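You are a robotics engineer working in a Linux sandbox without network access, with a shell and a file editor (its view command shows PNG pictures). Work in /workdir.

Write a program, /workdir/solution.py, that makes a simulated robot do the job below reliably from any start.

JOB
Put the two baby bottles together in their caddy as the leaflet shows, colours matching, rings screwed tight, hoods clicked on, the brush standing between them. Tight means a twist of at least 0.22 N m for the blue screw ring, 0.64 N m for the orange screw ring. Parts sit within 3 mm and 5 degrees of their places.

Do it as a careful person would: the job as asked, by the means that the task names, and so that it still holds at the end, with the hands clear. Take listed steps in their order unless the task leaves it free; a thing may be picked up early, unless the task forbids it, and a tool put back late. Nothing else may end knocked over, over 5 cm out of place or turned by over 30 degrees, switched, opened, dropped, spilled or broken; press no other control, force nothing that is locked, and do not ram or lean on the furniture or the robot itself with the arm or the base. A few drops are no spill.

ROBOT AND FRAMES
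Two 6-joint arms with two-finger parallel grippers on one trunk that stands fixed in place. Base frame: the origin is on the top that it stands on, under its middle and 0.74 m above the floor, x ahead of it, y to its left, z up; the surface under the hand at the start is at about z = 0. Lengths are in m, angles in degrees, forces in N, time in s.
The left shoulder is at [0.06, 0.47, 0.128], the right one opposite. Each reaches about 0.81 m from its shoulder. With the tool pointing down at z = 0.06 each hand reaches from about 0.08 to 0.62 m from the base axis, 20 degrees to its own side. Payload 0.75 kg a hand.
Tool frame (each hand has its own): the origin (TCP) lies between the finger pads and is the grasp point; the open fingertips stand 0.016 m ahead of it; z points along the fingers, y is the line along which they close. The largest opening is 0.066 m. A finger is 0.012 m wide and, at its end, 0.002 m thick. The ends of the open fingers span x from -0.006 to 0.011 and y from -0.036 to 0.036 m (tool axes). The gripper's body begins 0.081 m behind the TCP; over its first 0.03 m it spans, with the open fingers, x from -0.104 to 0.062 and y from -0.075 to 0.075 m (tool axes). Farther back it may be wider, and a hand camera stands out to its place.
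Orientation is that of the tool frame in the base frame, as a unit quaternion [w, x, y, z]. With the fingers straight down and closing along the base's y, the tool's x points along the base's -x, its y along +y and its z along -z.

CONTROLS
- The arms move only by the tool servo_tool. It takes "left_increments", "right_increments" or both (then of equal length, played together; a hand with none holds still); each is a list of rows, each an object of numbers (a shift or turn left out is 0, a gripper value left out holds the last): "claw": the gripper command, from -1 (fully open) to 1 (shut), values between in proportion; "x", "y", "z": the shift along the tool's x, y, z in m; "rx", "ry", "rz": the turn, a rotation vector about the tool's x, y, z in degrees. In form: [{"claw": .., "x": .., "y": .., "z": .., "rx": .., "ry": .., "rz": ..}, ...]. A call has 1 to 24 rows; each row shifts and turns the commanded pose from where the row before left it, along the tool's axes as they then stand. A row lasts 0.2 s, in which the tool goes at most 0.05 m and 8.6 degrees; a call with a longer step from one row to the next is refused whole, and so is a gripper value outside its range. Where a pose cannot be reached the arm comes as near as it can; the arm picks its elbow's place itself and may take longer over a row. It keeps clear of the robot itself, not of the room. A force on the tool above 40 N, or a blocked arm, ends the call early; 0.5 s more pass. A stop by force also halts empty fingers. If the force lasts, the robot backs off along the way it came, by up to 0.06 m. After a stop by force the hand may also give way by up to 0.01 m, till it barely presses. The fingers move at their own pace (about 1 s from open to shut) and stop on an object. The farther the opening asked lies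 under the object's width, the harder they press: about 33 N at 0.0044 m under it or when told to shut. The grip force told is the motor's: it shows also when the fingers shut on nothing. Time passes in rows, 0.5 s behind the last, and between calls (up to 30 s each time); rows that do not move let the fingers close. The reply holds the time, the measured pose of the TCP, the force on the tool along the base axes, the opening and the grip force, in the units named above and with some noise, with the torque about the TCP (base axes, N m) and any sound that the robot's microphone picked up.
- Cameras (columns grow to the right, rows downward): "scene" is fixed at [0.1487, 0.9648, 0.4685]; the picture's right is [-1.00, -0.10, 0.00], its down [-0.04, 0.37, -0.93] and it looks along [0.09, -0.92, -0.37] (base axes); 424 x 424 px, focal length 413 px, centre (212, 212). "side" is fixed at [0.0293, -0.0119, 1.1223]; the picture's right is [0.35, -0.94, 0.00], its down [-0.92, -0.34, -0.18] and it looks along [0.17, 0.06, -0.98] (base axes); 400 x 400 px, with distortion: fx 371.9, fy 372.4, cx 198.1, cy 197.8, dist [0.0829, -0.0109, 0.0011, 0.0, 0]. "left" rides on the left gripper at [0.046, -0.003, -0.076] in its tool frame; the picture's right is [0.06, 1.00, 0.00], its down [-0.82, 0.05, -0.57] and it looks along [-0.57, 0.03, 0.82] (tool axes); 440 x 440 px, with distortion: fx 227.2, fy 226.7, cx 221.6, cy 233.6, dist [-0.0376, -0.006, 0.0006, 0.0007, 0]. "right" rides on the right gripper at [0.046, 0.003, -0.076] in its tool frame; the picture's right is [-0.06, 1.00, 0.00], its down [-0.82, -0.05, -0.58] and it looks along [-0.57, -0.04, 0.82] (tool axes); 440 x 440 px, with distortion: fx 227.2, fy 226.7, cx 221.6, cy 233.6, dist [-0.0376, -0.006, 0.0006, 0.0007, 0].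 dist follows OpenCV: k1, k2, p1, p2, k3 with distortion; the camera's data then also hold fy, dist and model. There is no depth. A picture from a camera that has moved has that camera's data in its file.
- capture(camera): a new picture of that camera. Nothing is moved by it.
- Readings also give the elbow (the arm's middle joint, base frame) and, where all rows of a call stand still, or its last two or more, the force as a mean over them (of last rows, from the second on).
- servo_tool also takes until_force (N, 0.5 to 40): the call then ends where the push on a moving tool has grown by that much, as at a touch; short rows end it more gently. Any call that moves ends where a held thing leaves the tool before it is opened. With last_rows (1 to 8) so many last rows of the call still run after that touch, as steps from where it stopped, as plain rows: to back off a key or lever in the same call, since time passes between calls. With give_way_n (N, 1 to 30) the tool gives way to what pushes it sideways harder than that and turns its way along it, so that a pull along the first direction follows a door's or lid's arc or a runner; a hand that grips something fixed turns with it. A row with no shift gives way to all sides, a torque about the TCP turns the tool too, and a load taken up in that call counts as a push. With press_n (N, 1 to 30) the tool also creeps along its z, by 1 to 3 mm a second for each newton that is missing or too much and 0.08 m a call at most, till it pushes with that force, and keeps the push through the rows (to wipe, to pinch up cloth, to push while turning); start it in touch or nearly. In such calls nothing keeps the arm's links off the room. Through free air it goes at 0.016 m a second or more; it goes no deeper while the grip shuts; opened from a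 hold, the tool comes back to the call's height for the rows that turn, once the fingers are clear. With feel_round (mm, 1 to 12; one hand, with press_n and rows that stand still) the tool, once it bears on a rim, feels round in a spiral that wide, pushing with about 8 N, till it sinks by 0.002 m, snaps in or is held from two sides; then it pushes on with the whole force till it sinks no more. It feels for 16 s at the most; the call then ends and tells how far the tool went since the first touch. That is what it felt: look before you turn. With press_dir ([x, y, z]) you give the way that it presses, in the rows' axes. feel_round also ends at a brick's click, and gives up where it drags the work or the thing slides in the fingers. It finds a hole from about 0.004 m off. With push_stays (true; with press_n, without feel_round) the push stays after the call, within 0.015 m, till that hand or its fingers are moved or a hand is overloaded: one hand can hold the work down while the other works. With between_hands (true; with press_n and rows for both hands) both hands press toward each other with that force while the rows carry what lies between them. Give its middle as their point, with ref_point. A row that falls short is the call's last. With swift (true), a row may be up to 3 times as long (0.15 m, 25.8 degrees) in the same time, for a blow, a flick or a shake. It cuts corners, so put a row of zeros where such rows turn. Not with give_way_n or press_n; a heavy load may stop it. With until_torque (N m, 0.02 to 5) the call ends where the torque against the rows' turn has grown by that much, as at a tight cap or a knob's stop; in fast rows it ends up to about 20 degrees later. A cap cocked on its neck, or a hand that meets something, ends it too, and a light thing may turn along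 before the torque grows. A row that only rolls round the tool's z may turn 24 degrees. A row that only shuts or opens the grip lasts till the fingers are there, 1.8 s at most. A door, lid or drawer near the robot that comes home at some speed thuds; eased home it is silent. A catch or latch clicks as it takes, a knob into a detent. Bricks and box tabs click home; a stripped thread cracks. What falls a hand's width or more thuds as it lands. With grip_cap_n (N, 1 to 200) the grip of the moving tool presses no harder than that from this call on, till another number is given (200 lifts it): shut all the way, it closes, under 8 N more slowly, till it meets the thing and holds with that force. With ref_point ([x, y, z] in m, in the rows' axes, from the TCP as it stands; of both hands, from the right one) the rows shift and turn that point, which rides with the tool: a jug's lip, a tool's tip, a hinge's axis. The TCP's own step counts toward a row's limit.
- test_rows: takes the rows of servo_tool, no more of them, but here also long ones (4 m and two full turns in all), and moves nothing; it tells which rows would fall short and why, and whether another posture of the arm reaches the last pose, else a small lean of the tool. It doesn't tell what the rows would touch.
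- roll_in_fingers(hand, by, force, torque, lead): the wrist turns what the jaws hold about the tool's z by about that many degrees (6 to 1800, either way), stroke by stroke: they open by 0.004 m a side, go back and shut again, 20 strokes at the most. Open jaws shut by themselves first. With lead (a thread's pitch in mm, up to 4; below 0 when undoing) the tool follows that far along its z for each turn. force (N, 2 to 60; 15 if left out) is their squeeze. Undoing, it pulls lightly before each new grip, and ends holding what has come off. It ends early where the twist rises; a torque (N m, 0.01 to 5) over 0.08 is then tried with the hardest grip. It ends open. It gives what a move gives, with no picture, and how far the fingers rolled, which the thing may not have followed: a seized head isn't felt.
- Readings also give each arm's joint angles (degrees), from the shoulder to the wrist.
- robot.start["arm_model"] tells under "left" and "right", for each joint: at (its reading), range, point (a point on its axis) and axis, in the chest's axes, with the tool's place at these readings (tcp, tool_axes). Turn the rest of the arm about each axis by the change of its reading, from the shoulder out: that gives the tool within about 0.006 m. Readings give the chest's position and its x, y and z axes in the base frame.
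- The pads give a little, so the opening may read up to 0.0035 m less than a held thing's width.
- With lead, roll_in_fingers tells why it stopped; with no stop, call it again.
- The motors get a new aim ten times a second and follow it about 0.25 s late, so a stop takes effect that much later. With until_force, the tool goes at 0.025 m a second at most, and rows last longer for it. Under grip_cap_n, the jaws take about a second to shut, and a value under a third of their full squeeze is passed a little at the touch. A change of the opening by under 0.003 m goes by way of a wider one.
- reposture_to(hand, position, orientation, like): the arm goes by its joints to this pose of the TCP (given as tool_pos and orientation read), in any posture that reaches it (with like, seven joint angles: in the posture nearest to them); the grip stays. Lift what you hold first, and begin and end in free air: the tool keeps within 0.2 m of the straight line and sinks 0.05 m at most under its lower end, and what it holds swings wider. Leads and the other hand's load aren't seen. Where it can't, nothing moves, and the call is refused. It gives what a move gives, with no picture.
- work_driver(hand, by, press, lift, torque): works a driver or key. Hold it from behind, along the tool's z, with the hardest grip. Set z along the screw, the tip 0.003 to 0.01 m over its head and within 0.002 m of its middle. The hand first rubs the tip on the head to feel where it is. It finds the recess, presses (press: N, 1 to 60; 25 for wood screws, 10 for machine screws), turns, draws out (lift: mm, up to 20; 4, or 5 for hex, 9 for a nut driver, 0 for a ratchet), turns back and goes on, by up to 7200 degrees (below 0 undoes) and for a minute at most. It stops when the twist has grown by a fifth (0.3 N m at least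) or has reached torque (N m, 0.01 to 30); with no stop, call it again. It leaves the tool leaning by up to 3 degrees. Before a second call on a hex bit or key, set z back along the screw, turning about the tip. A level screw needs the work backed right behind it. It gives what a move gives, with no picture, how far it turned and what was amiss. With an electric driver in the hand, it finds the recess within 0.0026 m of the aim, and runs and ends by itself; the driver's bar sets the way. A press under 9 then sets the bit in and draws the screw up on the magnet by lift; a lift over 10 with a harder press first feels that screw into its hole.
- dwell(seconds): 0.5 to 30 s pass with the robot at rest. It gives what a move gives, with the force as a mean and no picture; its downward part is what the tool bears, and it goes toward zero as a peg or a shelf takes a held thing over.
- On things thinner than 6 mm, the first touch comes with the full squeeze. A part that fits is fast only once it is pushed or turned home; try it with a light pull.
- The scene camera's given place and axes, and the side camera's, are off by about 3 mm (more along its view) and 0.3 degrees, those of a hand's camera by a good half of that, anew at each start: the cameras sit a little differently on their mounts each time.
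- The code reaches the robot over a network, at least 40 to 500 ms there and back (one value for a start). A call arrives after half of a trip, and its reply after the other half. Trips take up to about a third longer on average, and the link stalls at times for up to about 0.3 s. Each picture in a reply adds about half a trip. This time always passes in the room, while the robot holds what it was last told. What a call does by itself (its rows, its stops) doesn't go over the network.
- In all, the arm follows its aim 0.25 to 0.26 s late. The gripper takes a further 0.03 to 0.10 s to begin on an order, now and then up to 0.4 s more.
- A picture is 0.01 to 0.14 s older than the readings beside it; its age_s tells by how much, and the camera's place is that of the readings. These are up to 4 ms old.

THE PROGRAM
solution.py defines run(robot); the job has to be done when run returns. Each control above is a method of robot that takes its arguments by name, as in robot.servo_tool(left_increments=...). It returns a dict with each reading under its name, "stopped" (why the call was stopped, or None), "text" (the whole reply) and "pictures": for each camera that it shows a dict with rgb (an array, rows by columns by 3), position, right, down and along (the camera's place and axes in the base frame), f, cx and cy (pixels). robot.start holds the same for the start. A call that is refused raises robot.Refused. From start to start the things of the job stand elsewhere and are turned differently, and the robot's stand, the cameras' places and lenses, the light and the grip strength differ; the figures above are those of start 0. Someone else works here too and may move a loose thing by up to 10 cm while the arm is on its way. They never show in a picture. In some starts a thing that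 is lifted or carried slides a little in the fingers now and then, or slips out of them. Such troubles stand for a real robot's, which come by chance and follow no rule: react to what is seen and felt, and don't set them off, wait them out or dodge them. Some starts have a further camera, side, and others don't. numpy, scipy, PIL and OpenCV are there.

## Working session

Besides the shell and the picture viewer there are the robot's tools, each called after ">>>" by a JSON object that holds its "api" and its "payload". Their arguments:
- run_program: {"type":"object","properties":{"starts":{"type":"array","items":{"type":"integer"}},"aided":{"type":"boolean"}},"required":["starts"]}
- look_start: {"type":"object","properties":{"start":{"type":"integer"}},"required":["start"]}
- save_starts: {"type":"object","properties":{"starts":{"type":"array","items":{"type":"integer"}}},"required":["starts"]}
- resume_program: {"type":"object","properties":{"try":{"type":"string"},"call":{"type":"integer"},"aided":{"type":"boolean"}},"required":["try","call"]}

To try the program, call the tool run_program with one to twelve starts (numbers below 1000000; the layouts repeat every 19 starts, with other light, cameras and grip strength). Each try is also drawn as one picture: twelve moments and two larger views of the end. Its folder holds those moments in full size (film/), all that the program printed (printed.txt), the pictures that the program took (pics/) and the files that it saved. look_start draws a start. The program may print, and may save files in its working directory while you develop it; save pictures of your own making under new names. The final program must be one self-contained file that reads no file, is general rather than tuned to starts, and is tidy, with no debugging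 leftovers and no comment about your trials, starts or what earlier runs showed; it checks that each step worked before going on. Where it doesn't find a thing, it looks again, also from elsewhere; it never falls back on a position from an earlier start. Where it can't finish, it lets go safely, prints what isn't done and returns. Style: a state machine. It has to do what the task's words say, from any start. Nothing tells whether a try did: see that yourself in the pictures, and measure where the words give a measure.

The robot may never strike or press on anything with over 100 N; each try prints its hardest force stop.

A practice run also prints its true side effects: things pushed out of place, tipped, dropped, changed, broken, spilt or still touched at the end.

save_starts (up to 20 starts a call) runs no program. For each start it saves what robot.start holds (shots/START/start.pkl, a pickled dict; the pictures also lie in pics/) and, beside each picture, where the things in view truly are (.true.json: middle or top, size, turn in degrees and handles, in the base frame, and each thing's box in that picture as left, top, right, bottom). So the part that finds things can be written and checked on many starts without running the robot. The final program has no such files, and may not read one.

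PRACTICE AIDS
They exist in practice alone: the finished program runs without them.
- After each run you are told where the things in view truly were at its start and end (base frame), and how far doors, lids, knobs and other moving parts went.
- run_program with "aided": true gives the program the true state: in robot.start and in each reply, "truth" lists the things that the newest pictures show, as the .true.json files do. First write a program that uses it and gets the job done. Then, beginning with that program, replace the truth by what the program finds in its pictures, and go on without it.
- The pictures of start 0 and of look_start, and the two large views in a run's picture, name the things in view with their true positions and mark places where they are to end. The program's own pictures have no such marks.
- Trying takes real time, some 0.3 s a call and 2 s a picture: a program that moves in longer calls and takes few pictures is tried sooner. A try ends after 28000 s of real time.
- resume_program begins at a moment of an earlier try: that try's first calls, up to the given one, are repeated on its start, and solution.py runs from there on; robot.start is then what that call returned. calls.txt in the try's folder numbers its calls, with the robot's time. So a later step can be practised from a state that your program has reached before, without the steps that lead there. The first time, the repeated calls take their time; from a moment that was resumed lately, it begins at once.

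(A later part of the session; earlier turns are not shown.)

View /workdir/v/all_side.png

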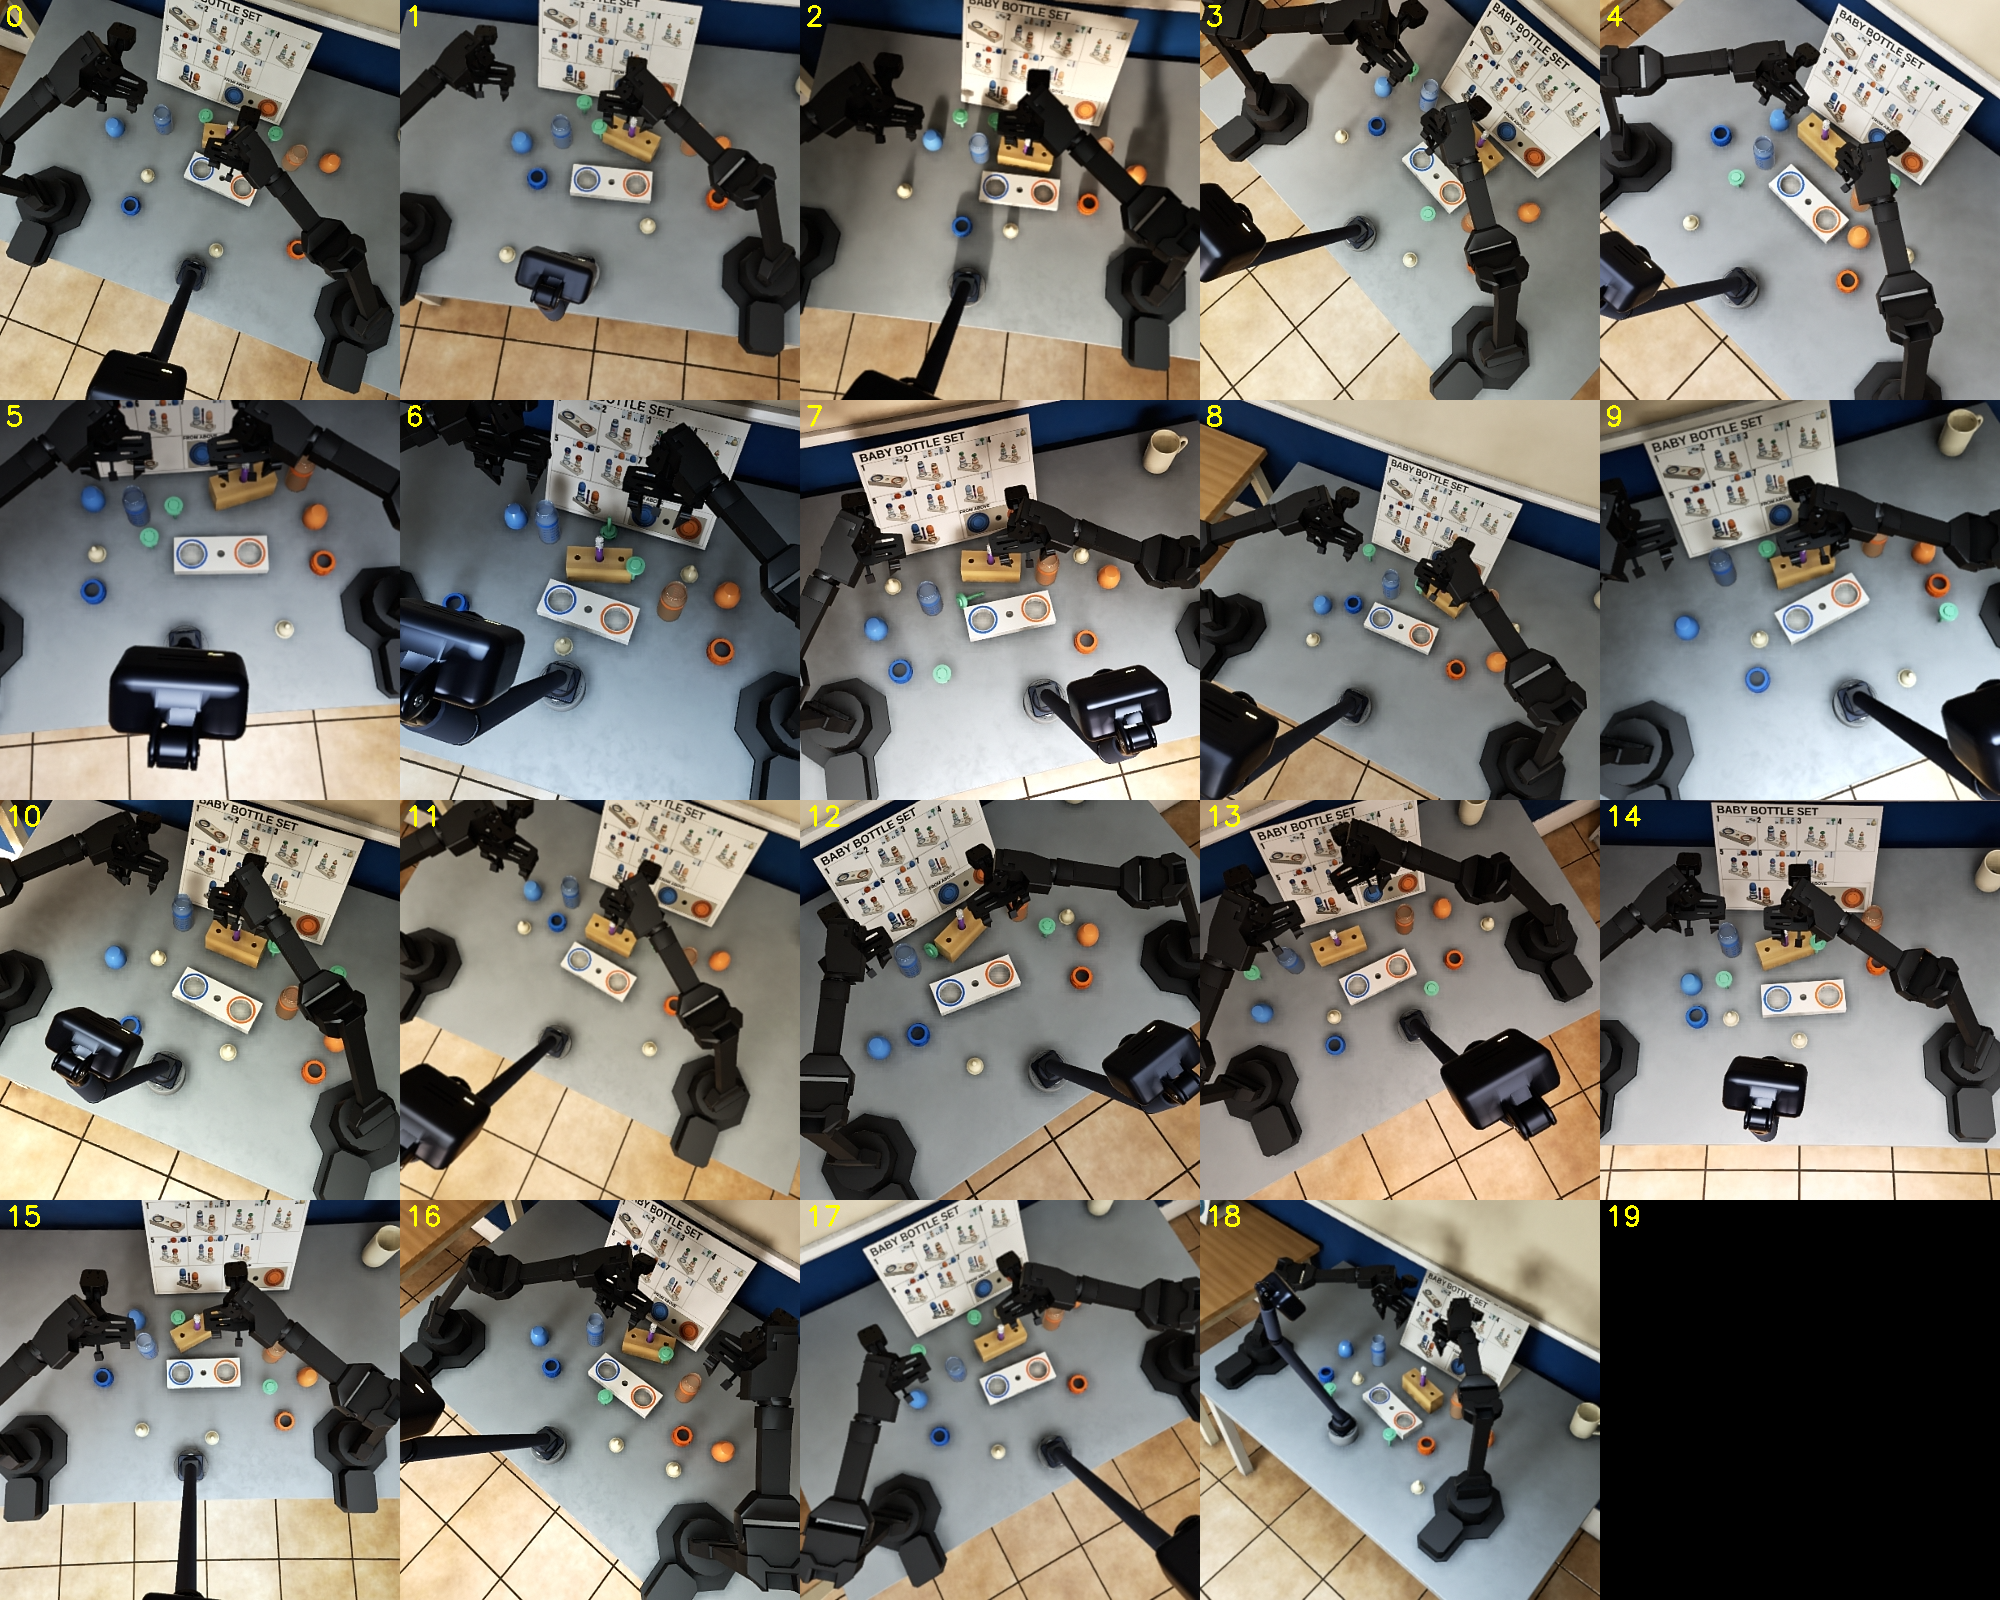

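View /workdir/v/all_scene.png

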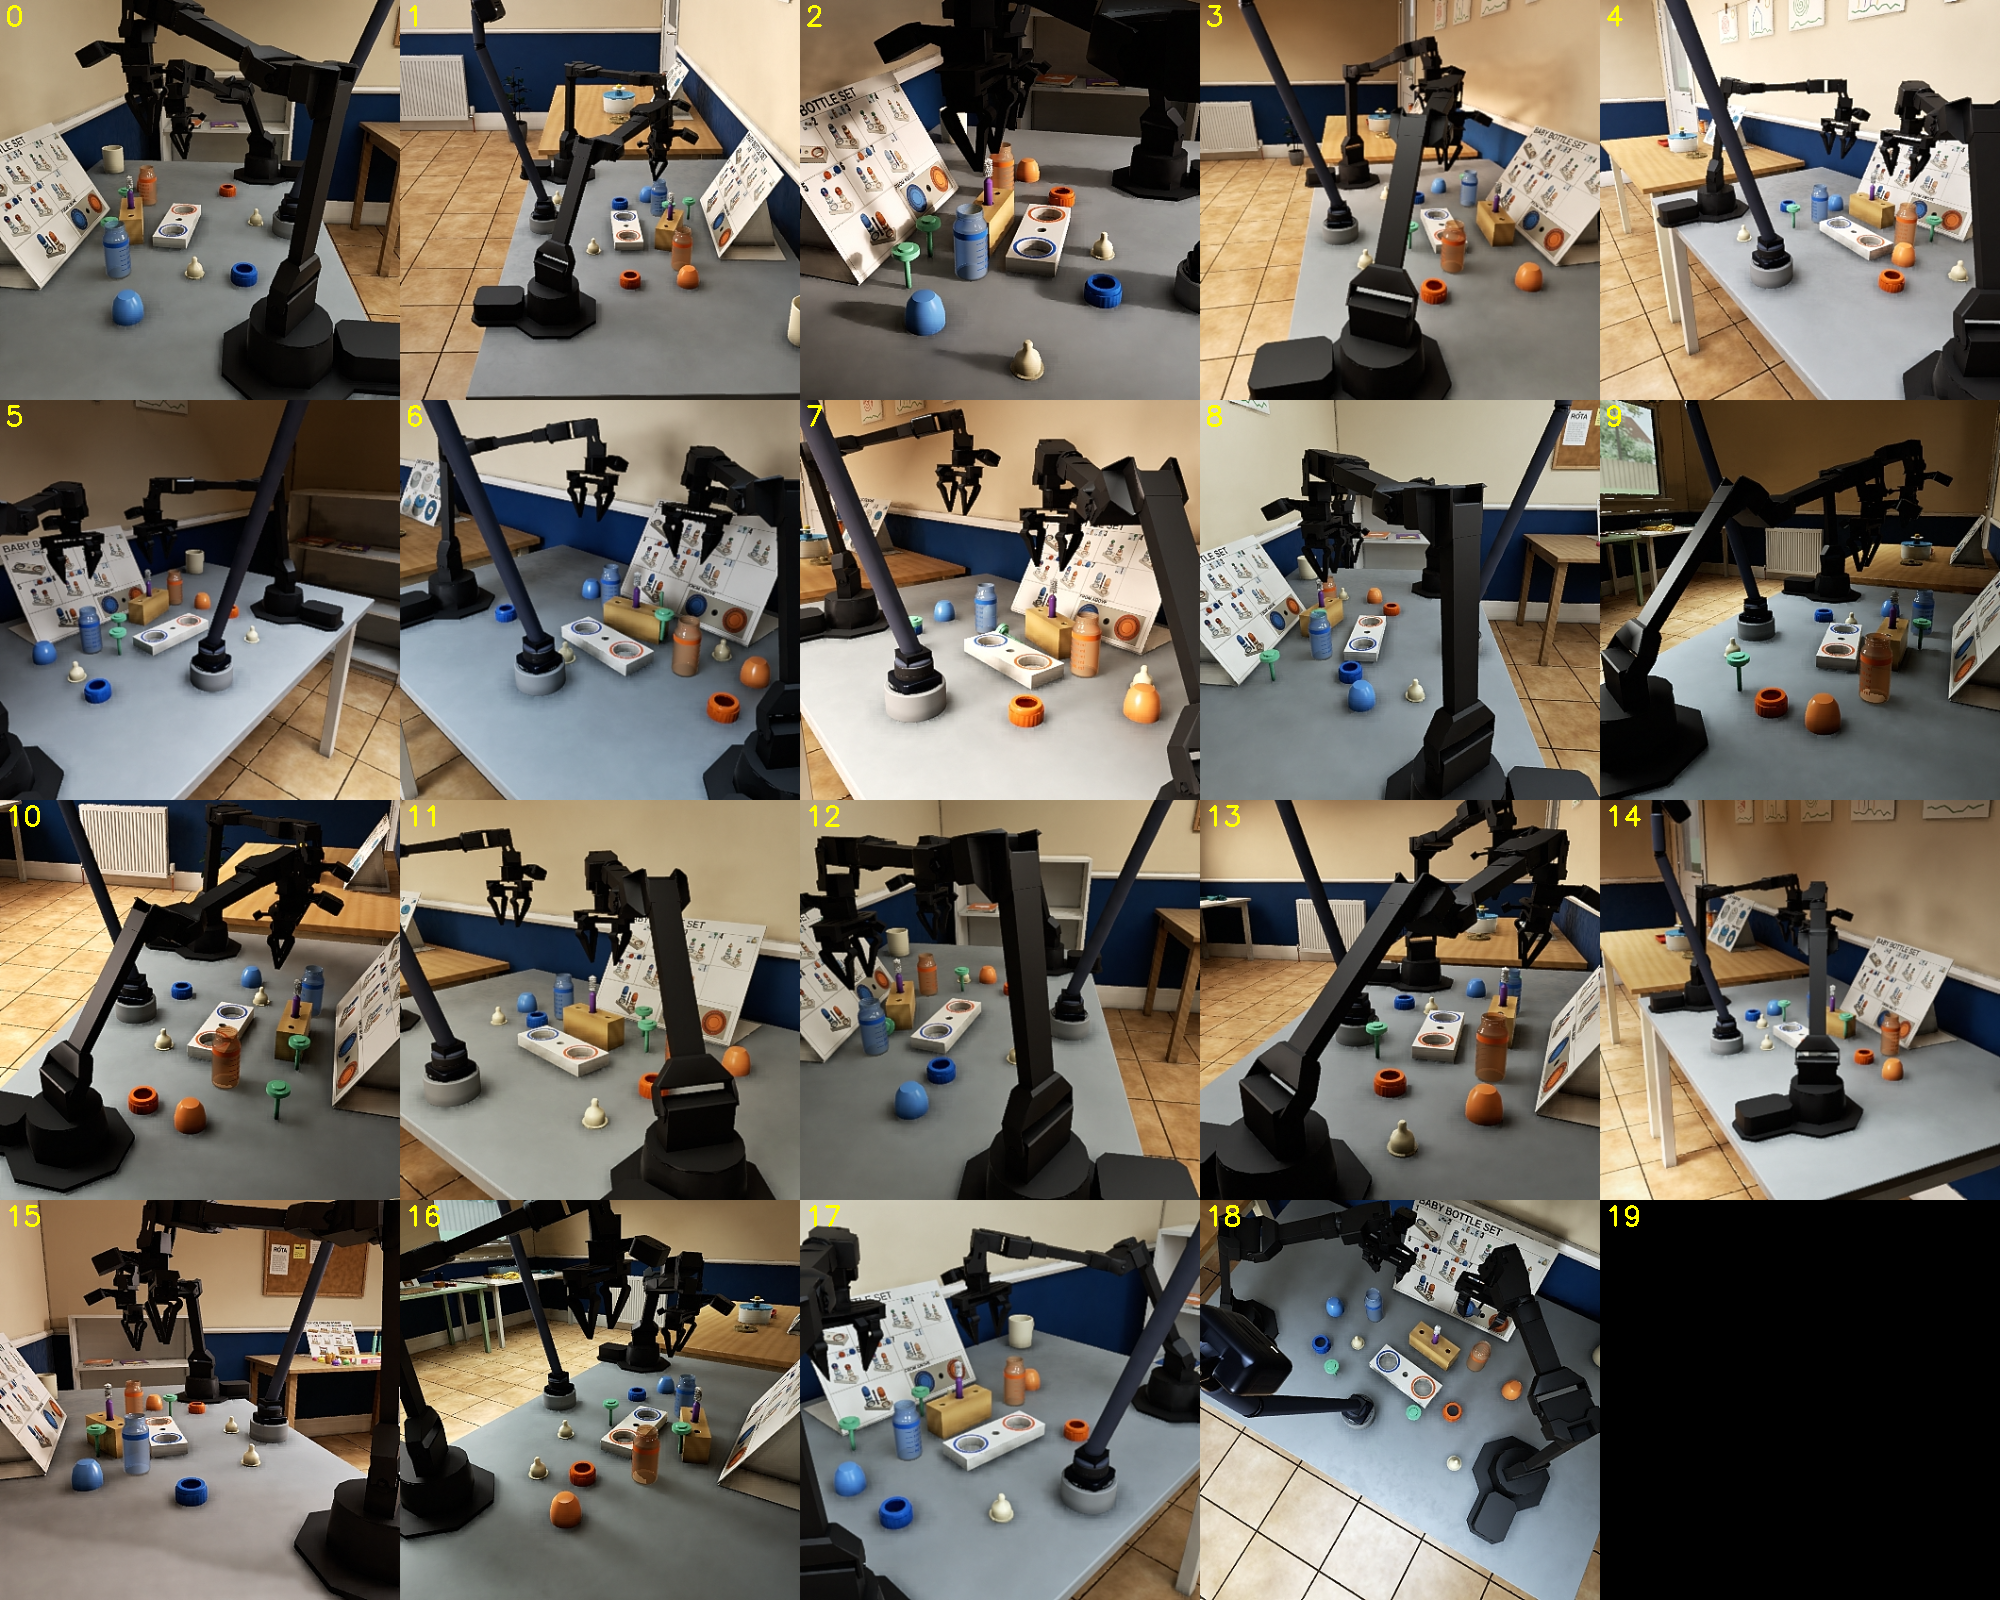

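>>> {"api": "save_starts", "payload": {"starts": [19,20,25,26,31,27,44,45,50,63,64,69,1001,1002,1003,1004,1005,1006,1007,1008]}}

```text
shots/19: start.pkl, pics/000_scene.true.json, pics/000_right.true.json, pics/000_left.true.json, pics/000_side.true.json
shots/20: start.pkl, pics/000_scene.true.json, pics/000_right.true.json, pics/000_left.true.json, pics/000_side.true.json
shots/25: start.pkl, pics/000_scene.true.json, pics/000_right.true.json, pics/000_left.true.json, pics/000_side.true.json
shots/26: start.pkl, pics/000_scene.true.json, pics/000_right.true.json, pics/000_left.true.json, pics/000_side.true.json
shots/31: start.pkl, pics/000_scene.true.json, pics/000_right.true.json, pics/000_left.true.json, pics/000_side.true.json
shots/27: start.pkl, pics/000_scene.true.json, pics/000_right.true.json, pics/000_left.true.json, pics/000_side.true.json
shots/44: start.pkl, pics/000_scene.true.json, pics/000_right.true.json, pics/000_left.true.json, pics/000_side.true.json
shots/45: start.pkl, pics/000_scene.true.json, pics/000_right.true.json, pics/000_left.true.json, pics/000_side.true.json
shots/50: start.pkl, pics/000_scene.true.json, pics/000_right.true.json, pics/000_left.true.json, pics/000_side.true.json
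shots/63: start.pkl, pics/000_scene.true.json, pics/000_right.true.json, pics/000_left.true.json, pics/000_side.true.json
shots/64: start.pkl, pics/000_scene.true.json, pics/000_right.true.json, pics/000_left.true.json, pics/000_side.true.json
shots/69: start.pkl, pics/000_scene.true.json, pics/000_right.true.json, pics/000_left.true.json, pics/000_side.true.json
shots/1001: start.pkl, pics/000_scene.true.json, pics/000_right.true.json, pics/000_left.true.json, pics/000_side.true.json
shots/1002: start.pkl, pics/000_scene.true.json, pics/000_right.true.json, pics/000_left.true.json, pics/000_side.true.json
shots/1003: start.pkl, pics/000_scene.true.json, pics/000_right.true.json, pics/000_left.true.json, pics/000_side.true.json
shots/1004: start.pkl, pics/000_scene.true.json, pics/000_right.true.json, pics/000_left.true.json, pics/000_side.true.json
shots/1005: start.pkl, pics/000_scene.true.json, pics/000_right.true.json, pics/000_left.true.json, pics/000_side.true.json
shots/1006: start.pkl, pics/000_scene.true.json, pics/000_right.true.json, pics/000_left.true.json, pics/000_side.true.json
shots/1007: start.pkl, pics/000_scene.true.json, pics/000_right.true.json, pics/000_left.true.json, pics/000_side.true.json
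shots/1008: start.pkl, pics/000_scene.true.json, pics/000_right.true.json, pics/000_left.true.json, pics/000_side.true.json
```

```bash
cd /workdir; python3 - <<'E'
import json,glob,os
for s in [19, 20, 25, 26, 31, 27, 44, 45, 50, 63, 64, 69, 1001, 1002, 1003, 1004, 1005, 1006, 1007, 1008]:
    th={}
    for f in glob.glob(f'/workdir/shots/{s}/pics/*.true.json'):
        for t in json.load(open(f))['things']:
            th[(t['name'],tuple(t['centre']))]=t
    print('--',s,s%19, os.path.exists(f'shots/{s}/pics/000_side.png'))
    print('; '.join(f"{k[0].replace('feeding ','').replace('bottle ','').replace('screw ','').replace('green vent ','')} {k[1][0]:.3f},{k[1][1]:.3f},{k[1][2]:.3f}"+(f" y{t['yaw']:.0f}" if k[0] in('bottle caddy','drip stand','leaflet') else '')+(f" TILT{t['tilt']}" if t['tilt'] else '') for k,t in sorted(th.items()) if 'tube' in k[0] or 'caddy' in k[0] or 'stand' in k[0] or 'leaf' in k[0]))
E
```

```text
-- 19 0 True
caddy 0.302,0.015,0.015 y-94; drip stand 0.423,0.042,0.035 y-76; tube 0.456,0.126,0.038; tube 0.476,-0.089,0.038; leaflet 0.632,0.113,0.133 y-92
-- 20 1 True
caddy 0.259,-0.048,0.015 y-89; drip stand 0.390,-0.087,0.035 y-110; tube 0.395,0.000,0.049 TILT7; tube 0.471,0.056,0.038; leaflet 0.623,-0.010,0.133 y-93
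-- 25 6 True
caddy 0.181,-0.005,0.015 y-94; drip stand 0.293,0.001,0.035 y-76; tube 0.291,-0.082,0.050 TILT2; tube 0.401,0.007,0.038 TILT180; leaflet 0.523,-0.026,0.133 y-92
-- 26 7 True
caddy 0.230,0.031,0.015 y-90; drip stand 0.364,0.048,0.035 y-104; tube 0.109,0.222,0.038; tube 0.301,0.114,0.014 TILT74; leaflet 0.564,0.101,0.133 y-88
-- 31 12 True
caddy 0.290,0.030,0.015 y-101; drip stand 0.427,-0.017,0.035 y-74; tube 0.309,-0.204,0.038; tube 0.441,0.052,0.014 TILT75; leaflet 0.611,0.002,0.133 y-89
-- 27 8 True
caddy 0.271,-0.022,0.015 y-89; drip stand 0.424,-0.100,0.035 y-106; tube 0.410,-0.030,0.050 TILT1; tube 0.459,0.181,0.038; leaflet 0.617,-0.001,0.133 y-92
-- 44 6 True
caddy 0.181,-0.005,0.015 y-94; drip stand 0.293,0.001,0.035 y-76; tube 0.291,-0.082,0.050 TILT2; tube 0.401,0.007,0.038 TILT180; leaflet 0.523,-0.026,0.133 y-92
-- 45 7 True
caddy 0.230,0.031,0.015 y-90; drip stand 0.364,0.048,0.035 y-104; tube 0.109,0.222,0.038; tube 0.301,0.114,0.014 TILT74; leaflet 0.564,0.101,0.133 y-88
-- 50 12 True
caddy 0.290,0.030,0.015 y-101; drip stand 0.427,-0.017,0.035 y-74; tube 0.309,-0.204,0.038; tube 0.441,0.052,0.014 TILT75; leaflet 0.611,0.002,0.133 y-89
-- 63 6 True
caddy 0.181,-0.005,0.015 y-94; drip stand 0.293,0.001,0.035 y-76; tube 0.291,-0.082,0.050 TILT2; tube 0.401,0.007,0.038 TILT180; leaflet 0.523,-0.026,0.133 y-92
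-- 64 7 True
caddy 0.230,0.031,0.015 y-90; drip stand 0.364,0.048,0.035 y-104; tube 0.109,0.222,0.038; tube 0.301,0.115,0.014 TILT74; leaflet 0.564,0.102,0.133 y-88
-- 69 12 True
caddy 0.290,0.030,0.015 y-101; drip stand 0.427,-0.017,0.035 y-74; tube 0.309,-0.204,0.038; tube 0.441,0.052,0.014 TILT75; leaflet 0.611,0.002,0.133 y-89
-- 1001 13 True
caddy 0.185,0.028,0.015 y-91; drip stand 0.317,0.089,0.035 y-95; tube 0.073,-0.091,0.038; tube 0.347,0.346,0.038; leaflet 0.499,-0.041,0.133 y-100
-- 1002 14 True
caddy 0.223,-0.056,0.015 y-86; drip stand 0.359,-0.007,0.035 y-69; tube 0.257,0.150,0.038; tube 0.358,-0.092,0.050 TILT2; leaflet 0.584,-0.036,0.133 y-91
-- 1003 15 True
caddy 0.277,-0.043,0.015 y-89; drip stand 0.405,-0.027,0.035 y-62; tube 0.224,-0.232,0.038; tube 0.435,0.029,0.038; leaflet 0.632,-0.106,0.133 y-89
-- 1004 16 True
caddy 0.285,-0.050,0.015 y-90; drip stand 0.427,-0.028,0.035 y-67; tube 0.203,-0.040,0.038; tube 0.417,-0.093,0.050 TILT3; leaflet 0.612,0.062,0.133 y-89
-- 1005 17 True
caddy 0.248,-0.013,0.015 y-95; drip stand 0.373,-0.021,0.035 y-91; tube 0.452,0.215,0.038; tube 0.468,0.019,0.038; leaflet 0.618,-0.006,0.133 y-89
-- 1006 18 True
caddy 0.170,-0.064,0.015 y-99; drip stand 0.292,-0.097,0.035 y-100; tube 0.067,-0.147,0.038; tube 0.072,0.131,0.038; leaflet 0.529,-0.080,0.133 y-89
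-- 1007 0 True
caddy 0.302,0.014,0.015 y-94; tube 0.456,0.125,0.038; tube 0.476,-0.089,0.038
-- 1008 1 True
caddy 0.259,-0.049,0.015 y-89; drip stand 0.390,-0.087,0.035 y-110; tube 0.395,0.000,0.049 TILT7; tube 0.471,0.056,0.038; leaflet 0.623,-0.010,0.133 y-93
```

```bash
cd /workdir; cat > solution.py <<'E'
import os, sys, time, json
import numpy as np
from scipy.spatial.transform import Rotation as Rot

def Rq(q): return Rot.from_quat([q[1],q[2],q[3],q[0]]).as_matrix()
def short(r,h):
    return f"t={r['time']:.2f} pos={r[h+'_tool_pos']} q={r[h+'_orientation']} F={r[h+'_ft_force']} T={r[h+'_ft_torque']} gap={r[h+'_finger_gap']} gf={r[h+'_gripper_force']} j={r[h+'_joint angles']} stopped={r['stopped']} pics={list(r.get('pictures',{}))}"
def run(robot):
    print(os.getcwd(), os.listdir('.'), sys.version)
    print([a for a in dir(robot) if not a.startswith('_')])
    print(list(robot.start.keys()))
    print(json.dumps(robot.start.get('truth'))[:3000])
    r=robot.servo_tool(left_increments=[{}])
    print(r['text']); print(list(r.keys())); print(short(r,'left'))
    for i in range(3):
        r=robot.servo_tool(left_increments=[{}]); print(short(r,'left'))
    for i in range(4):
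        r=robot.servo_tool(left_increments=[{'y':0.002}]); print(short(r,'left'))
    for i in range(4):
        r=robot.servo_tool(left_increments=[{'y':-0.002}]); print(short(r,'left'))
    for i in range(4):
        r=robot.servo_tool(left_increments=[{'z':-0.002}]); print(short(r,'left'))
    for i in range(4):
        r=robot.servo_tool(left_increments=[{'z':0.002}]); print(short(r,'left'))
    r=robot.servo_tool(right_increments=[{'z':-0.03,'y':-0.035}]*5); print(short(r,'right'))
    r=robot.servo_tool(left_increments=[{'y':-0.03,'x':-0.012}]*6+[{'ry':-5}]*2); print(short(r,'left'))
    t=time.time()
    r=robot.capture(camera='left'); print(time.time()-t, r['text']); print(list(r.keys()))
    print(json.dumps(r.get('truth'))[:3000])
    r=robot.servo_tool(left_increments=[{'y':-0.02,'z':0.02}]*2); print(short(r,'left'))
    r=robot.capture(camera='left')
    r=robot.test_rows(left_increments=[{'z':0.1},{'x':-0.5}]); print(r)
E
```

```text
(no output)
```

>>> {"api": "run_program", "payload": {"starts": [0], "aided": true}}

```text
start 0: the program ran to its end; ended at 22 s after 26 calls; force stops 0; side effects: none; picture: runs/003_start0/film.png
truly, at the start (base frame, m): bottle caddy middle [0.302, 0.014, 0.015], turned -94.0 degrees; blue feeding bottle middle [0.402, 0.244, 0.059], turned -108.0 degrees; green vent tube middle [0.456, 0.125, 0.038], turned 84.0 degrees; bottle teat middle [0.234, 0.235, 0.022], turned -96.0 degrees; orange feeding bottle middle [0.428, -0.167, 0.059], turned 155.0 degrees; green vent tube middle [0.476, -0.089, 0.038], turned -93.0 degrees; bottle teat middle [0.092, -0.043, 0.022], turned -161.0 degrees; teat brush middle [0.423, 0.041, 0.082], turned -76.0 degrees; blue screw ring middle [0.127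, 0.245, 0.014], turned 82.0 degrees; blue bottle hood middle [0.341, 0.386, 0.025], turned -40.0 degrees; orange screw ring middle [0.179, -0.265, 0.014], turned -74.0 degrees; orange bottle hood middle [0.465, -0.278, 0.025], turned 5.0 degrees; drip stand middle [0.423, 0.041, 0.035], turned -76.0 degrees; leaflet middle [0.632, 0.112, 0.133], turned -92.0 degrees
truly, at the end (base frame, m): bottle caddy middle [0.302, 0.014, 0.015], turned -94.0 degrees; blue feeding bottle middle [0.402, 0.244, 0.059], turned -108.0 degrees; green vent tube middle [0.456, 0.125, 0.038], turned 84.0 degrees; bottle teat middle [0.234, 0.235, 0.022], turned -96.0 degrees; orange feeding bottle middle [0.428, -0.167, 0.059], turned 155.0 degrees; green vent tube middle [0.476, -0.089, 0.038], turned -93.0 degrees; bottle teat middle [0.092, -0.043, 0.022], turned -161.0 degrees; teat brush middle [0.423, 0.041, 0.082], turned -76.0 degrees; blue screw ring middle [0.127, 0.245, 0.014], turned 82.0 degrees; blue bottle hood middle [0.341, 0.386, 0.025], turned -40.0 degrees; orange screw ring middle [0.179, -0.265, 0.014], turned -74.0 degrees; orange bottle hood middle [0.465, -0.278, 0.025], turned 5.0 degrees; drip stand middle [0.423, 0.041, 0.035], turned -76.0 degrees; leaflet middle [0.632, 0.112, 0.133], turned -92.0 degrees
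3, 0.0, 1.4] T=[0.03, 0.07, -0.01] gap=0.0659 gf=0.1 j=[49.7, 28.5, 0.0, 34.3, 0.1, 117.8, 49.4] stopped=None pics=[]
{'stopped': None, 'text': 'left hand would fall short: row 2 (row 2: the arm is stretched; short by 0.388 m and 0.0 degrees; no clear posture reaches the last pose from here)', 'left hand would fall short': 'row 2 (row 2: the arm is stretched; short by 0.388 m and 0.0 degrees; no clear posture reaches the last pose from here)', 'truth': [{'name': 'bottle caddy', 'centre': [0.302, 0.014, 0.015], 'size': [0.22, 0.084, 0.03], 'yaw': -94.0, 'tilt': 0, 'foot_top_z': [0.0, 0.03]}, {'name': 'blue feeding bottle', 'centre': [0.402, 0.244, 0.059], 'size': [0.055, 0.055, 0.118], 'yaw': -108.0, 'tilt': 0, 'foot_top_z': [0.0, 0.118]}, {'name': 'green vent tube', 'centre': [0.456, 0.125, 0.038], 'size': [0.042, 0.042, 0.075], 'yaw': 84.0, 'tilt': 0, 'foot_top_z': [0.0, 0.075]}, {'name': 'bottle teat', 'centre': [0.234, 0.235, 0.022], 'size': [0.042, 0.042, 0.044], 'yaw': -96.0, 'tilt': 0, 'foot_top_z': [0.0, 0.044]}, {'name': 'orange feeding bottle', 'centre': [0.428, -0.167, 0.059], 'size': [0.055, 0.055, 0.118], 'yaw': 155.0, 'tilt': 0, 'foot_top_z': [0.0, 0.118]}, {'name': 'green vent tube', 'centre': [0.476, -0.089, 0.038], 'size': [0.042, 0.042, 0.075], 'yaw': -93.0, 'tilt': 0, 'foot_top_z': [0.0, 0.075]}, {'name': 'bottle teat', 'centre': [0.092, -0.043, 0.022], 'size': [0.042, 0.042, 0.044], 'yaw': -161.0, 'tilt': 0, 'foot_top_z': [0.0, 0.044]}, {'name': 'teat brush', 'centre': [0.423, 0.041, 0.082], 'size': [0.016, 0.016, 0.152], 'yaw': -76.0, 'tilt': 0, 'foot_top_z': [0.006, 0.158]}, {'name': 'blue screw ring', 'centre': [0.127, 0.245, 0.014], 'size': [0.056, 0.055, 0.028], 'yaw': 82.0, 'tilt': 0, 'foot_top_z': [0.0, 0.028]}, {'name': 'blue bottle hood', 'centre':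 [0.341, 0.386, 0.025], 'size': [0.058, 0.056, 0.05], 'yaw': -40.0, 'tilt': 0, 'foot_top_z': [0.0, 0.05]}, {'name': 'orange screw ring', 'centre': [0.179, -0.265, 0.014], 'size': [0.056, 0.055, 0.028], 'yaw': -74.0, 'tilt': 0, 'foot_top_z': [0.0, 0.028]}, {'name': 'orange bottle hood', 'centre': [0.465, -0.278, 0.025], 'size': [0.058, 0.056, 0.05], 'yaw': 5.0, 'tilt': 0, 'foot_top_z': [0.0, 0.05]}, {'name': 'drip stand', 'centre': [0.423, 0.041, 0.035], 'size': [0.15, 0.056, 0.07], 'yaw': -76.0, 'tilt': 0, 'foot_top_z': [0.0, 0.07]}, {'name': 'leaflet', 'centre': [0.632, 0.112, 0.133], 'size': [0.42, 0.193, 0.265], 'yaw': -92.0, 'tilt': 0, 'foot_top_z': [0.0, 0.265]}], 'pictures': {}}
```

```bash
cd /workdir; ls -R runs/003_start0 | head -50; cut -c1-420 runs/003_start0/printed.txt; cat runs/003_start0/calls.txt | cut -c1-200 | head -30
```

```text
runs/003_start0:
calls.txt
film
film.png
pics
printed.txt
solution.py

runs/003_start0/film:
00_0s.png
01_0s.png
02_5s.png
03_5s.png
04_10s.png
05_10s.png
06_16s.png
07_16s.png
08_21s.png
09_21s.png
10_22s.png
11_22s.png

runs/003_start0/pics:
000_left.json
000_left.png
000_right.json
000_right.png
000_scene.json
000_scene.png
000_side.json
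000_side.png
026_left.json
026_left.png
029_left.json
029_left.png
/workdir/runs/003_start0 ['.link', 'solution.py', 'printed.txt', 'pics'] 3.13.15 (main, Aug  5 2026, 12:25:43) [GCC 15.3.0]
['Refused', 'start']
['stopped', 'text', 'time', 'left_tool_pos', 'left_orientation', 'left_ft_force', 'left_ft_torque', 'left_finger_gap', 'left_gripper_force', 'left_joint angles', 'left_elbow', 'right_tool_pos', 'right_orientation', 'right_ft_force', 'right_ft_torque', 'right_finger_gap', 'right_gripper_force', 'right_joint angles', 'right_elbow', 'chest position', 'chest axes', 'truth', 'pictures', 'arm_model']
[{"name": "bottle caddy", "centre": [0.302, 0.014, 0.015], "size": [0.22, 0.084, 0.03], "yaw": -94.0, "tilt": 0, "foot_top_z": [0.0, 0.03]}, {"name": "blue feeding bottle", "centre": [0.402, 0.244, 0.059], "size": [0.055, 0.055, 0.118], "yaw": -108.0, "tilt": 0, "foot_top_z": [0.0, 0.118]}, {"name": "green vent tube", "centre": [0.456, 0.125, 0.038], "size": [0.042, 0.042, 0.075], "yaw": 84.0, "tilt": 0, "foot_top_z"
time: 0.8
left_tool_pos: [0.305, 0.2871, 0.3405]
left_orientation: [-0.009, 0.001, 1.0, 0.007]
left_ft_force: [-0.4, 0.1, -1.0]
left_mean force: [-0.59, 0.12, -0.97]
left_ft_torque: [0.02, -0.04, 0.03]
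left_finger_gap: 0.0659
left_gripper_force: 0.1
left_joint angles: [36.8, -5.6, 0.0, 74.5, 0.0, 112.4, 36.6]
left_elbow: [0.0809, 0.4537, 0.4326]
right_tool_pos: [0.2878, -0.0027, 0.2123]
right_orientation: [-0.006, -0.004, 1.0, -0.01]
right_ft_force: [2.4, 4.8, 1.5]
right_mean force: [1.91, 3.54, 1.98]
right_ft_torque: [0.01, 0.04, 0.03]
right_finger_gap: 0.0659
right_gripper_force: 0.1
right_joint angles: [64.0, 40.5, 0.0, 31.1, 0.1, 109.8, 63.5]
right_elbow: [0.1633, -0.2532, 0.3167]
left joints allow a turn about the tool's z of: [210.0, -130.0]
chest position: [0.0, -0.0, 0.1279]
chest axes: [[1.0, 0.0, 0.0], [0.0, 1.0, 0.0], [0.0, 0.0, 1.0]]
['stopped', 'text', 'time', 'left_tool_pos', 'left_orientation', 'left_ft_force', 'left_mean force', 'left_ft_torque', 'left_finger_gap', 'left_gripper_force', 'left_joint angles', 'left_elbow', 'right_tool_pos', 'right_orientation', 'right_ft_force', 'right_mean force', 'right_ft_torque', 'right_finger_gap', 'right_gripper_force', 'right_joint angles', 'right_elbow', "left joints allow a turn about the tool's z of",
t=0.80 pos=[0.305, 0.2871, 0.3405] q=[-0.009, 0.001, 1.0, 0.007] F=[-0.4, 0.1, -1.0] T=[0.02, -0.04, 0.03] gap=0.0659 gf=0.1 j=[36.8, -5.6, 0.0, 74.5, 0.0, 112.4, 36.6] stopped=None pics=[]
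t=1.70 pos=[0.305, 0.2871, 0.3406] q=[-0.009, 0.001, 1.0, 0.007] F=[-0.4, -0.1, -1.1] T=[-0.04, 0.01, 0.0] gap=0.0659 gf=0.1 j=[36.8, -5.6, 0.0, 74.5, 0.0, 112.4, 36.6] stopped=None pics=[]
t=2.50 pos=[0.305, 0.2871, 0.3406] q=[-0.009, 0.001, 1.0, 0.007] F=[-0.8, 0.6, 0.1] T=[0.0, -0.03, 0.0] gap=0.0659 gf=0.0 j=[36.8, -5.6, 0.0, 74.5, 0.0, 112.4, 36.6] stopped=None pics=[]
t=3.40 pos=[0.305, 0.2871, 0.3406] q=[-0.009, 0.001, 1.0, 0.007] F=[-0.1, 0.2, -0.4] T=[0.02, -0.03, 0.0] gap=0.0659 gf=0.1 j=[36.8, -5.6, 0.0, 74.5, 0.0, 112.4, 36.6] stopped=None pics=[]
t=4.20 pos=[0.305, 0.2871, 0.3406] q=[-0.009, 0.001, 1.0, 0.007] F=[-0.1, 0.5, -1.0] T=[0.0, -0.03, 0.05] gap=0.0659 gf=0.1 j=[36.8, -5.6, 0.0, 74.5, 0.0, 112.4, 36.6] stopped=None pics=[]
t=5.10 pos=[0.3058, 0.2885, 0.3406] q=[-0.009, 0.001, 1.0, 0.007] F=[1.7, -1.6, 1.6] T=[-0.03, -0.01, 0.05] gap=0.0659 gf=0.1 j=[36.5, -5.6, 0.0, 74.5, 0.0, 112.4, 36.3] stopped=None pics=[]
t=6.20 pos=[0.307, 0.2903, 0.3394] q=[-0.01, 0.001, 1.0, 0.007] F=[1.9, -2.0, 1.7] T=[0.04, 0.01, 0.06] gap=0.0659 gf=0.2 j=[36.1, -5.6, 0.0, 74.8, 0.0, 112.2, 35.9] stopped=None pics=[]
t=7.00 pos=[0.307, 0.2915, 0.3388] q=[-0.009, 0.0, 1.0, 0.007] F=[1.7, -1.6, 1.7] T=[0.04, 0.04, 0.03] gap=0.0659 gf=0.1 j=[35.9, -5.9, 0.0, 75.2, 0.0, 112.0, 35.8] stopped=None pics=[]
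t=7.80 pos=[0.307, 0.2915, 0.3388] q=[-0.009, 0.0, 1.0, 0.007] F=[0.3, -0.2, -0.2] T=[0.0, -0.02, 0.01] gap=0.0659 gf=0.0 j=[35.9, -5.9, 0.0, 75.2, 0.0, 112.0, 35.8] stopped=None pics=[]
t=8.70 pos=[0.307, 0.2915, 0.3388] q=[-0.009, 0.0, 1.0, 0.006] F=[0.1, 0.0, -0.4] T=[0.0, -0.02, -0.03] gap=0.0659 gf=0.0 j=[35.9, -5.9, 0.0, 75.2, 0.0, 112.0, 35.8] stopped=None pics=[]
t=9.60 pos=[0.3063, 0.2909, 0.339] q=[-0.009, 0.001, 1.0, 0.007] F=[-1.4, 2.3, -2.3] T=[-0.02, -0.05, 0.02] gap=0.0659 gf=0.0 j=[36.1, -5.9, 0.0, 75.2, 0.0, 112.0, 35.9] stopped=None pics=[]
t=10.40 pos=[0.3053, 0.2888, 0.3392] q=[-0.009, 0.001, 1.0, 0.007] F=[-1.3, 3.0, -2.4] T=[0.01, 0.01, -0.03] gap=0.0659 gf=0.0 j=[36.5, -5.8, 0.0, 75.1, 0.0, 112.0, 36.3] stopped=None pics=[]
t=11.30 pos=[0.3059, 0.2885, 0.3411] q=[-0.008, 0.001, 1.0, 0.006] F=[-2.6, 1.6, -3.3] T=[0.02, -0.03, -0.01] gap=0.0659 gf=0.0 j=[36.5, -5.7, 0.0, 74.6, 0.0, 112.2, 36.3] stopped=None pics=[]
t=12.10 pos=[0.3045, 0.2879, 0.3436] q=[-0.008, 0.001, 1.0, 0.006] F=[-1.7, 1.8, -3.2] T=[-0.03, -0.02, -0.03] gap=0.0659 gf=0.0 j=[36.7, -5.6, 0.0, 73.9, 0.0, 112.8, 36.5] stopped=None pics=[]
t=13.00 pos=[0.3048, 0.2875, 0.3455] q=[-0.008, 0.001, 1.0, 0.006] F=[-2.2, 1.7, -2.9] T=[-0.01, -0.04, -0.01] gap=0.0659 gf=0.0 j=[36.7, -5.3, 0.0, 73.2, 0.0, 113.3, 36.5] stopped=None pics=[]
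t=13.80 pos=[0.3047, 0.2878, 0.3475] q=[-0.008, 0.001, 1.0, 0.006] F=[-1.3, 1.1, -3.1] T=[-0.01, -0.08, -0.01] gap=0.0659 gf=0.0 j=[36.7, -5.2, 0.0, 72.7, 0.0, 113.7, 36.5] stopped=None pics=[]
t=14.70 pos=[0.3047, 0.2878, 0.3476] q=[-0.007, 0.001, 1.0, 0.006] F=[-0.3, 0.4, -0.9] T=[0.03, 0.03, 0.02] gap=0.0659 gf=0.1 j=[36.7, -5.2, 0.0, 72.7, 0.0, 113.7, 36.5] stopped=None pics=[]
t=15.50 pos=[0.3056, 0.2865, 0.3474] q=[-0.005, 0.001, 1.0, 0.004] F=[1.4, -0.8, 2.9] T=[0.05, 0.01, -0.03] gap=0.0659 gf=0.1 j=[36.7, -5.2, 0.0, 72.7, 0.0, 113.3, 36.5] stopped=None pics=[]
t=16.40 pos=[0.3067, 0.2864, 0.3445] q=[-0.005, 0.001, 1.0, 0.005] F=[1.5, -1.6, 1.9] T=[0.03, 0.03, 0.02] gap=0.0659 gf=0.2 j=[36.7, -5.2, 0.0, 73.3, 0.0, 112.7, 36.5] stopped=None pics=[]
t=17.20 pos=[0.307, 0.286, 0.3414] q=[-0.007, 0.001, 1.0, 0.005] F=[2.0, -1.1, 2.4] T=[0.04, 0.05, 0.01] gap=0.0659 gf=0.0 j=[36.7, -5.2, 0.0, 74.0, 0.0, 112.3, 36.5] stopped=None pics=[]
t=18.90 pos=[0.2918, -0.1754, 0.3622] q=[-0.011, -0.003, 1.0, -0.014] F=[-0.2, -0.8, -1.6] T=[0.0, -0.03, -0.04] gap=0.0659 gf=0.0 j=[51.8, 12.9, 0.0, 46.1, 0.0, 123.1, 51.5] stopped=None pics=[]
t=20.50 pos=[0.3575, 0.1572, 0.3382] q=[-0.008, 0.002, 1.0, 0.008] F=[-3.9, 4.0, -3.3] T=[-0.05, -0.05, -0.03] gap=0.0659 gf=0.0 j=[46.4, 26.6, 0.0, 29.3, 0.1, 125.4, 46.2] stopped=None pics=[]
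1.3922264575958252 taken
['stopped', 'text', 'taken', 'truth', 'pictures']
[{"name": "bottle caddy", "centre": [0.302, 0.014, 0.015], "size": [0.22, 0.084, 0.03], "yaw": -94.0, "tilt": 0, "foot_top_z": [0.0, 0.03]}, {"name": "blue feeding bottle", "centre": [0.402, 0.244, 0.059], "size": [0.055, 0.055, 0.118], "yaw": -108.0, "tilt": 0, "foot_top_z": [0.0, 0.118]}, {"name": "green vent tube", "centre": [0.456, 0.125, 0.038], "size": [0.042, 0.042, 0.075], "yaw": 84.0, "tilt": 0, "foot_top_z"
t=21.80 pos=[0.3575, 0.1188, 0.3008] q=[-0.004, 0.003, 1.0, 0.003] F=[0.3, 0.0, 1.4] T=[0.03, 0.07, -0.01] gap=0.0659 gf=0.1 j=[49.7, 28.5, 0.0, 34.3, 0.1, 117.8, 49.4] stopped=None pics=[]
{'stopped': None, 'text': 'left hand would fall short: row 2 (row 2: the arm is stretched; short by 0.388 m and 0.0 degrees; no clear posture reaches the last pose from here)', 'left hand would fall short': 'row 2 (row 2: the arm is stretched; short by 0.388 m and 0.0 degrees; no clear posture reaches the last pose from here)', 'truth': [{'name': 'bottle caddy', 'centre': [0.302, 0.014, 0.015], 'size': [0.22, 0.084, 
1 0.8 s servo_tool
2 1.7 s servo_tool
3 2.5 s servo_tool
4 3.4 s servo_tool
5 4.2 s servo_tool
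6 5.1 s servo_tool
7 6.2 s servo_tool
8 7.0 s servo_tool
9 7.8 s servo_tool
10 8.7 s servo_tool
11 9.6 s servo_tool
12 10.4 s servo_tool
13 11.3 s servo_tool
14 12.1 s servo_tool
15 13.0 s servo_tool
16 13.8 s servo_tool
17 14.7 s servo_tool
18 15.5 s servo_tool
19 16.4 s servo_tool
20 17.2 s servo_tool
21 18.9 s servo_tool
22 20.5 s servo_tool
23 20.7 s capture
24 21.8 s servo_tool
25 21.9 s capture
26 22.2 s test_rows
```

```bash
cd /workdir; python3 -c "
import cv2,numpy as np
ims=[cv2.resize(cv2.imread(f'runs/003_start0/pics/{c}_left.png'),(880,880),interpolation=cv2.INTER_CUBIC)[::-1,::-1] for c in ['026','029']]
cv2.imwrite('v/a.png',np.hstack(ims))
"
```

```text
(no output)
```

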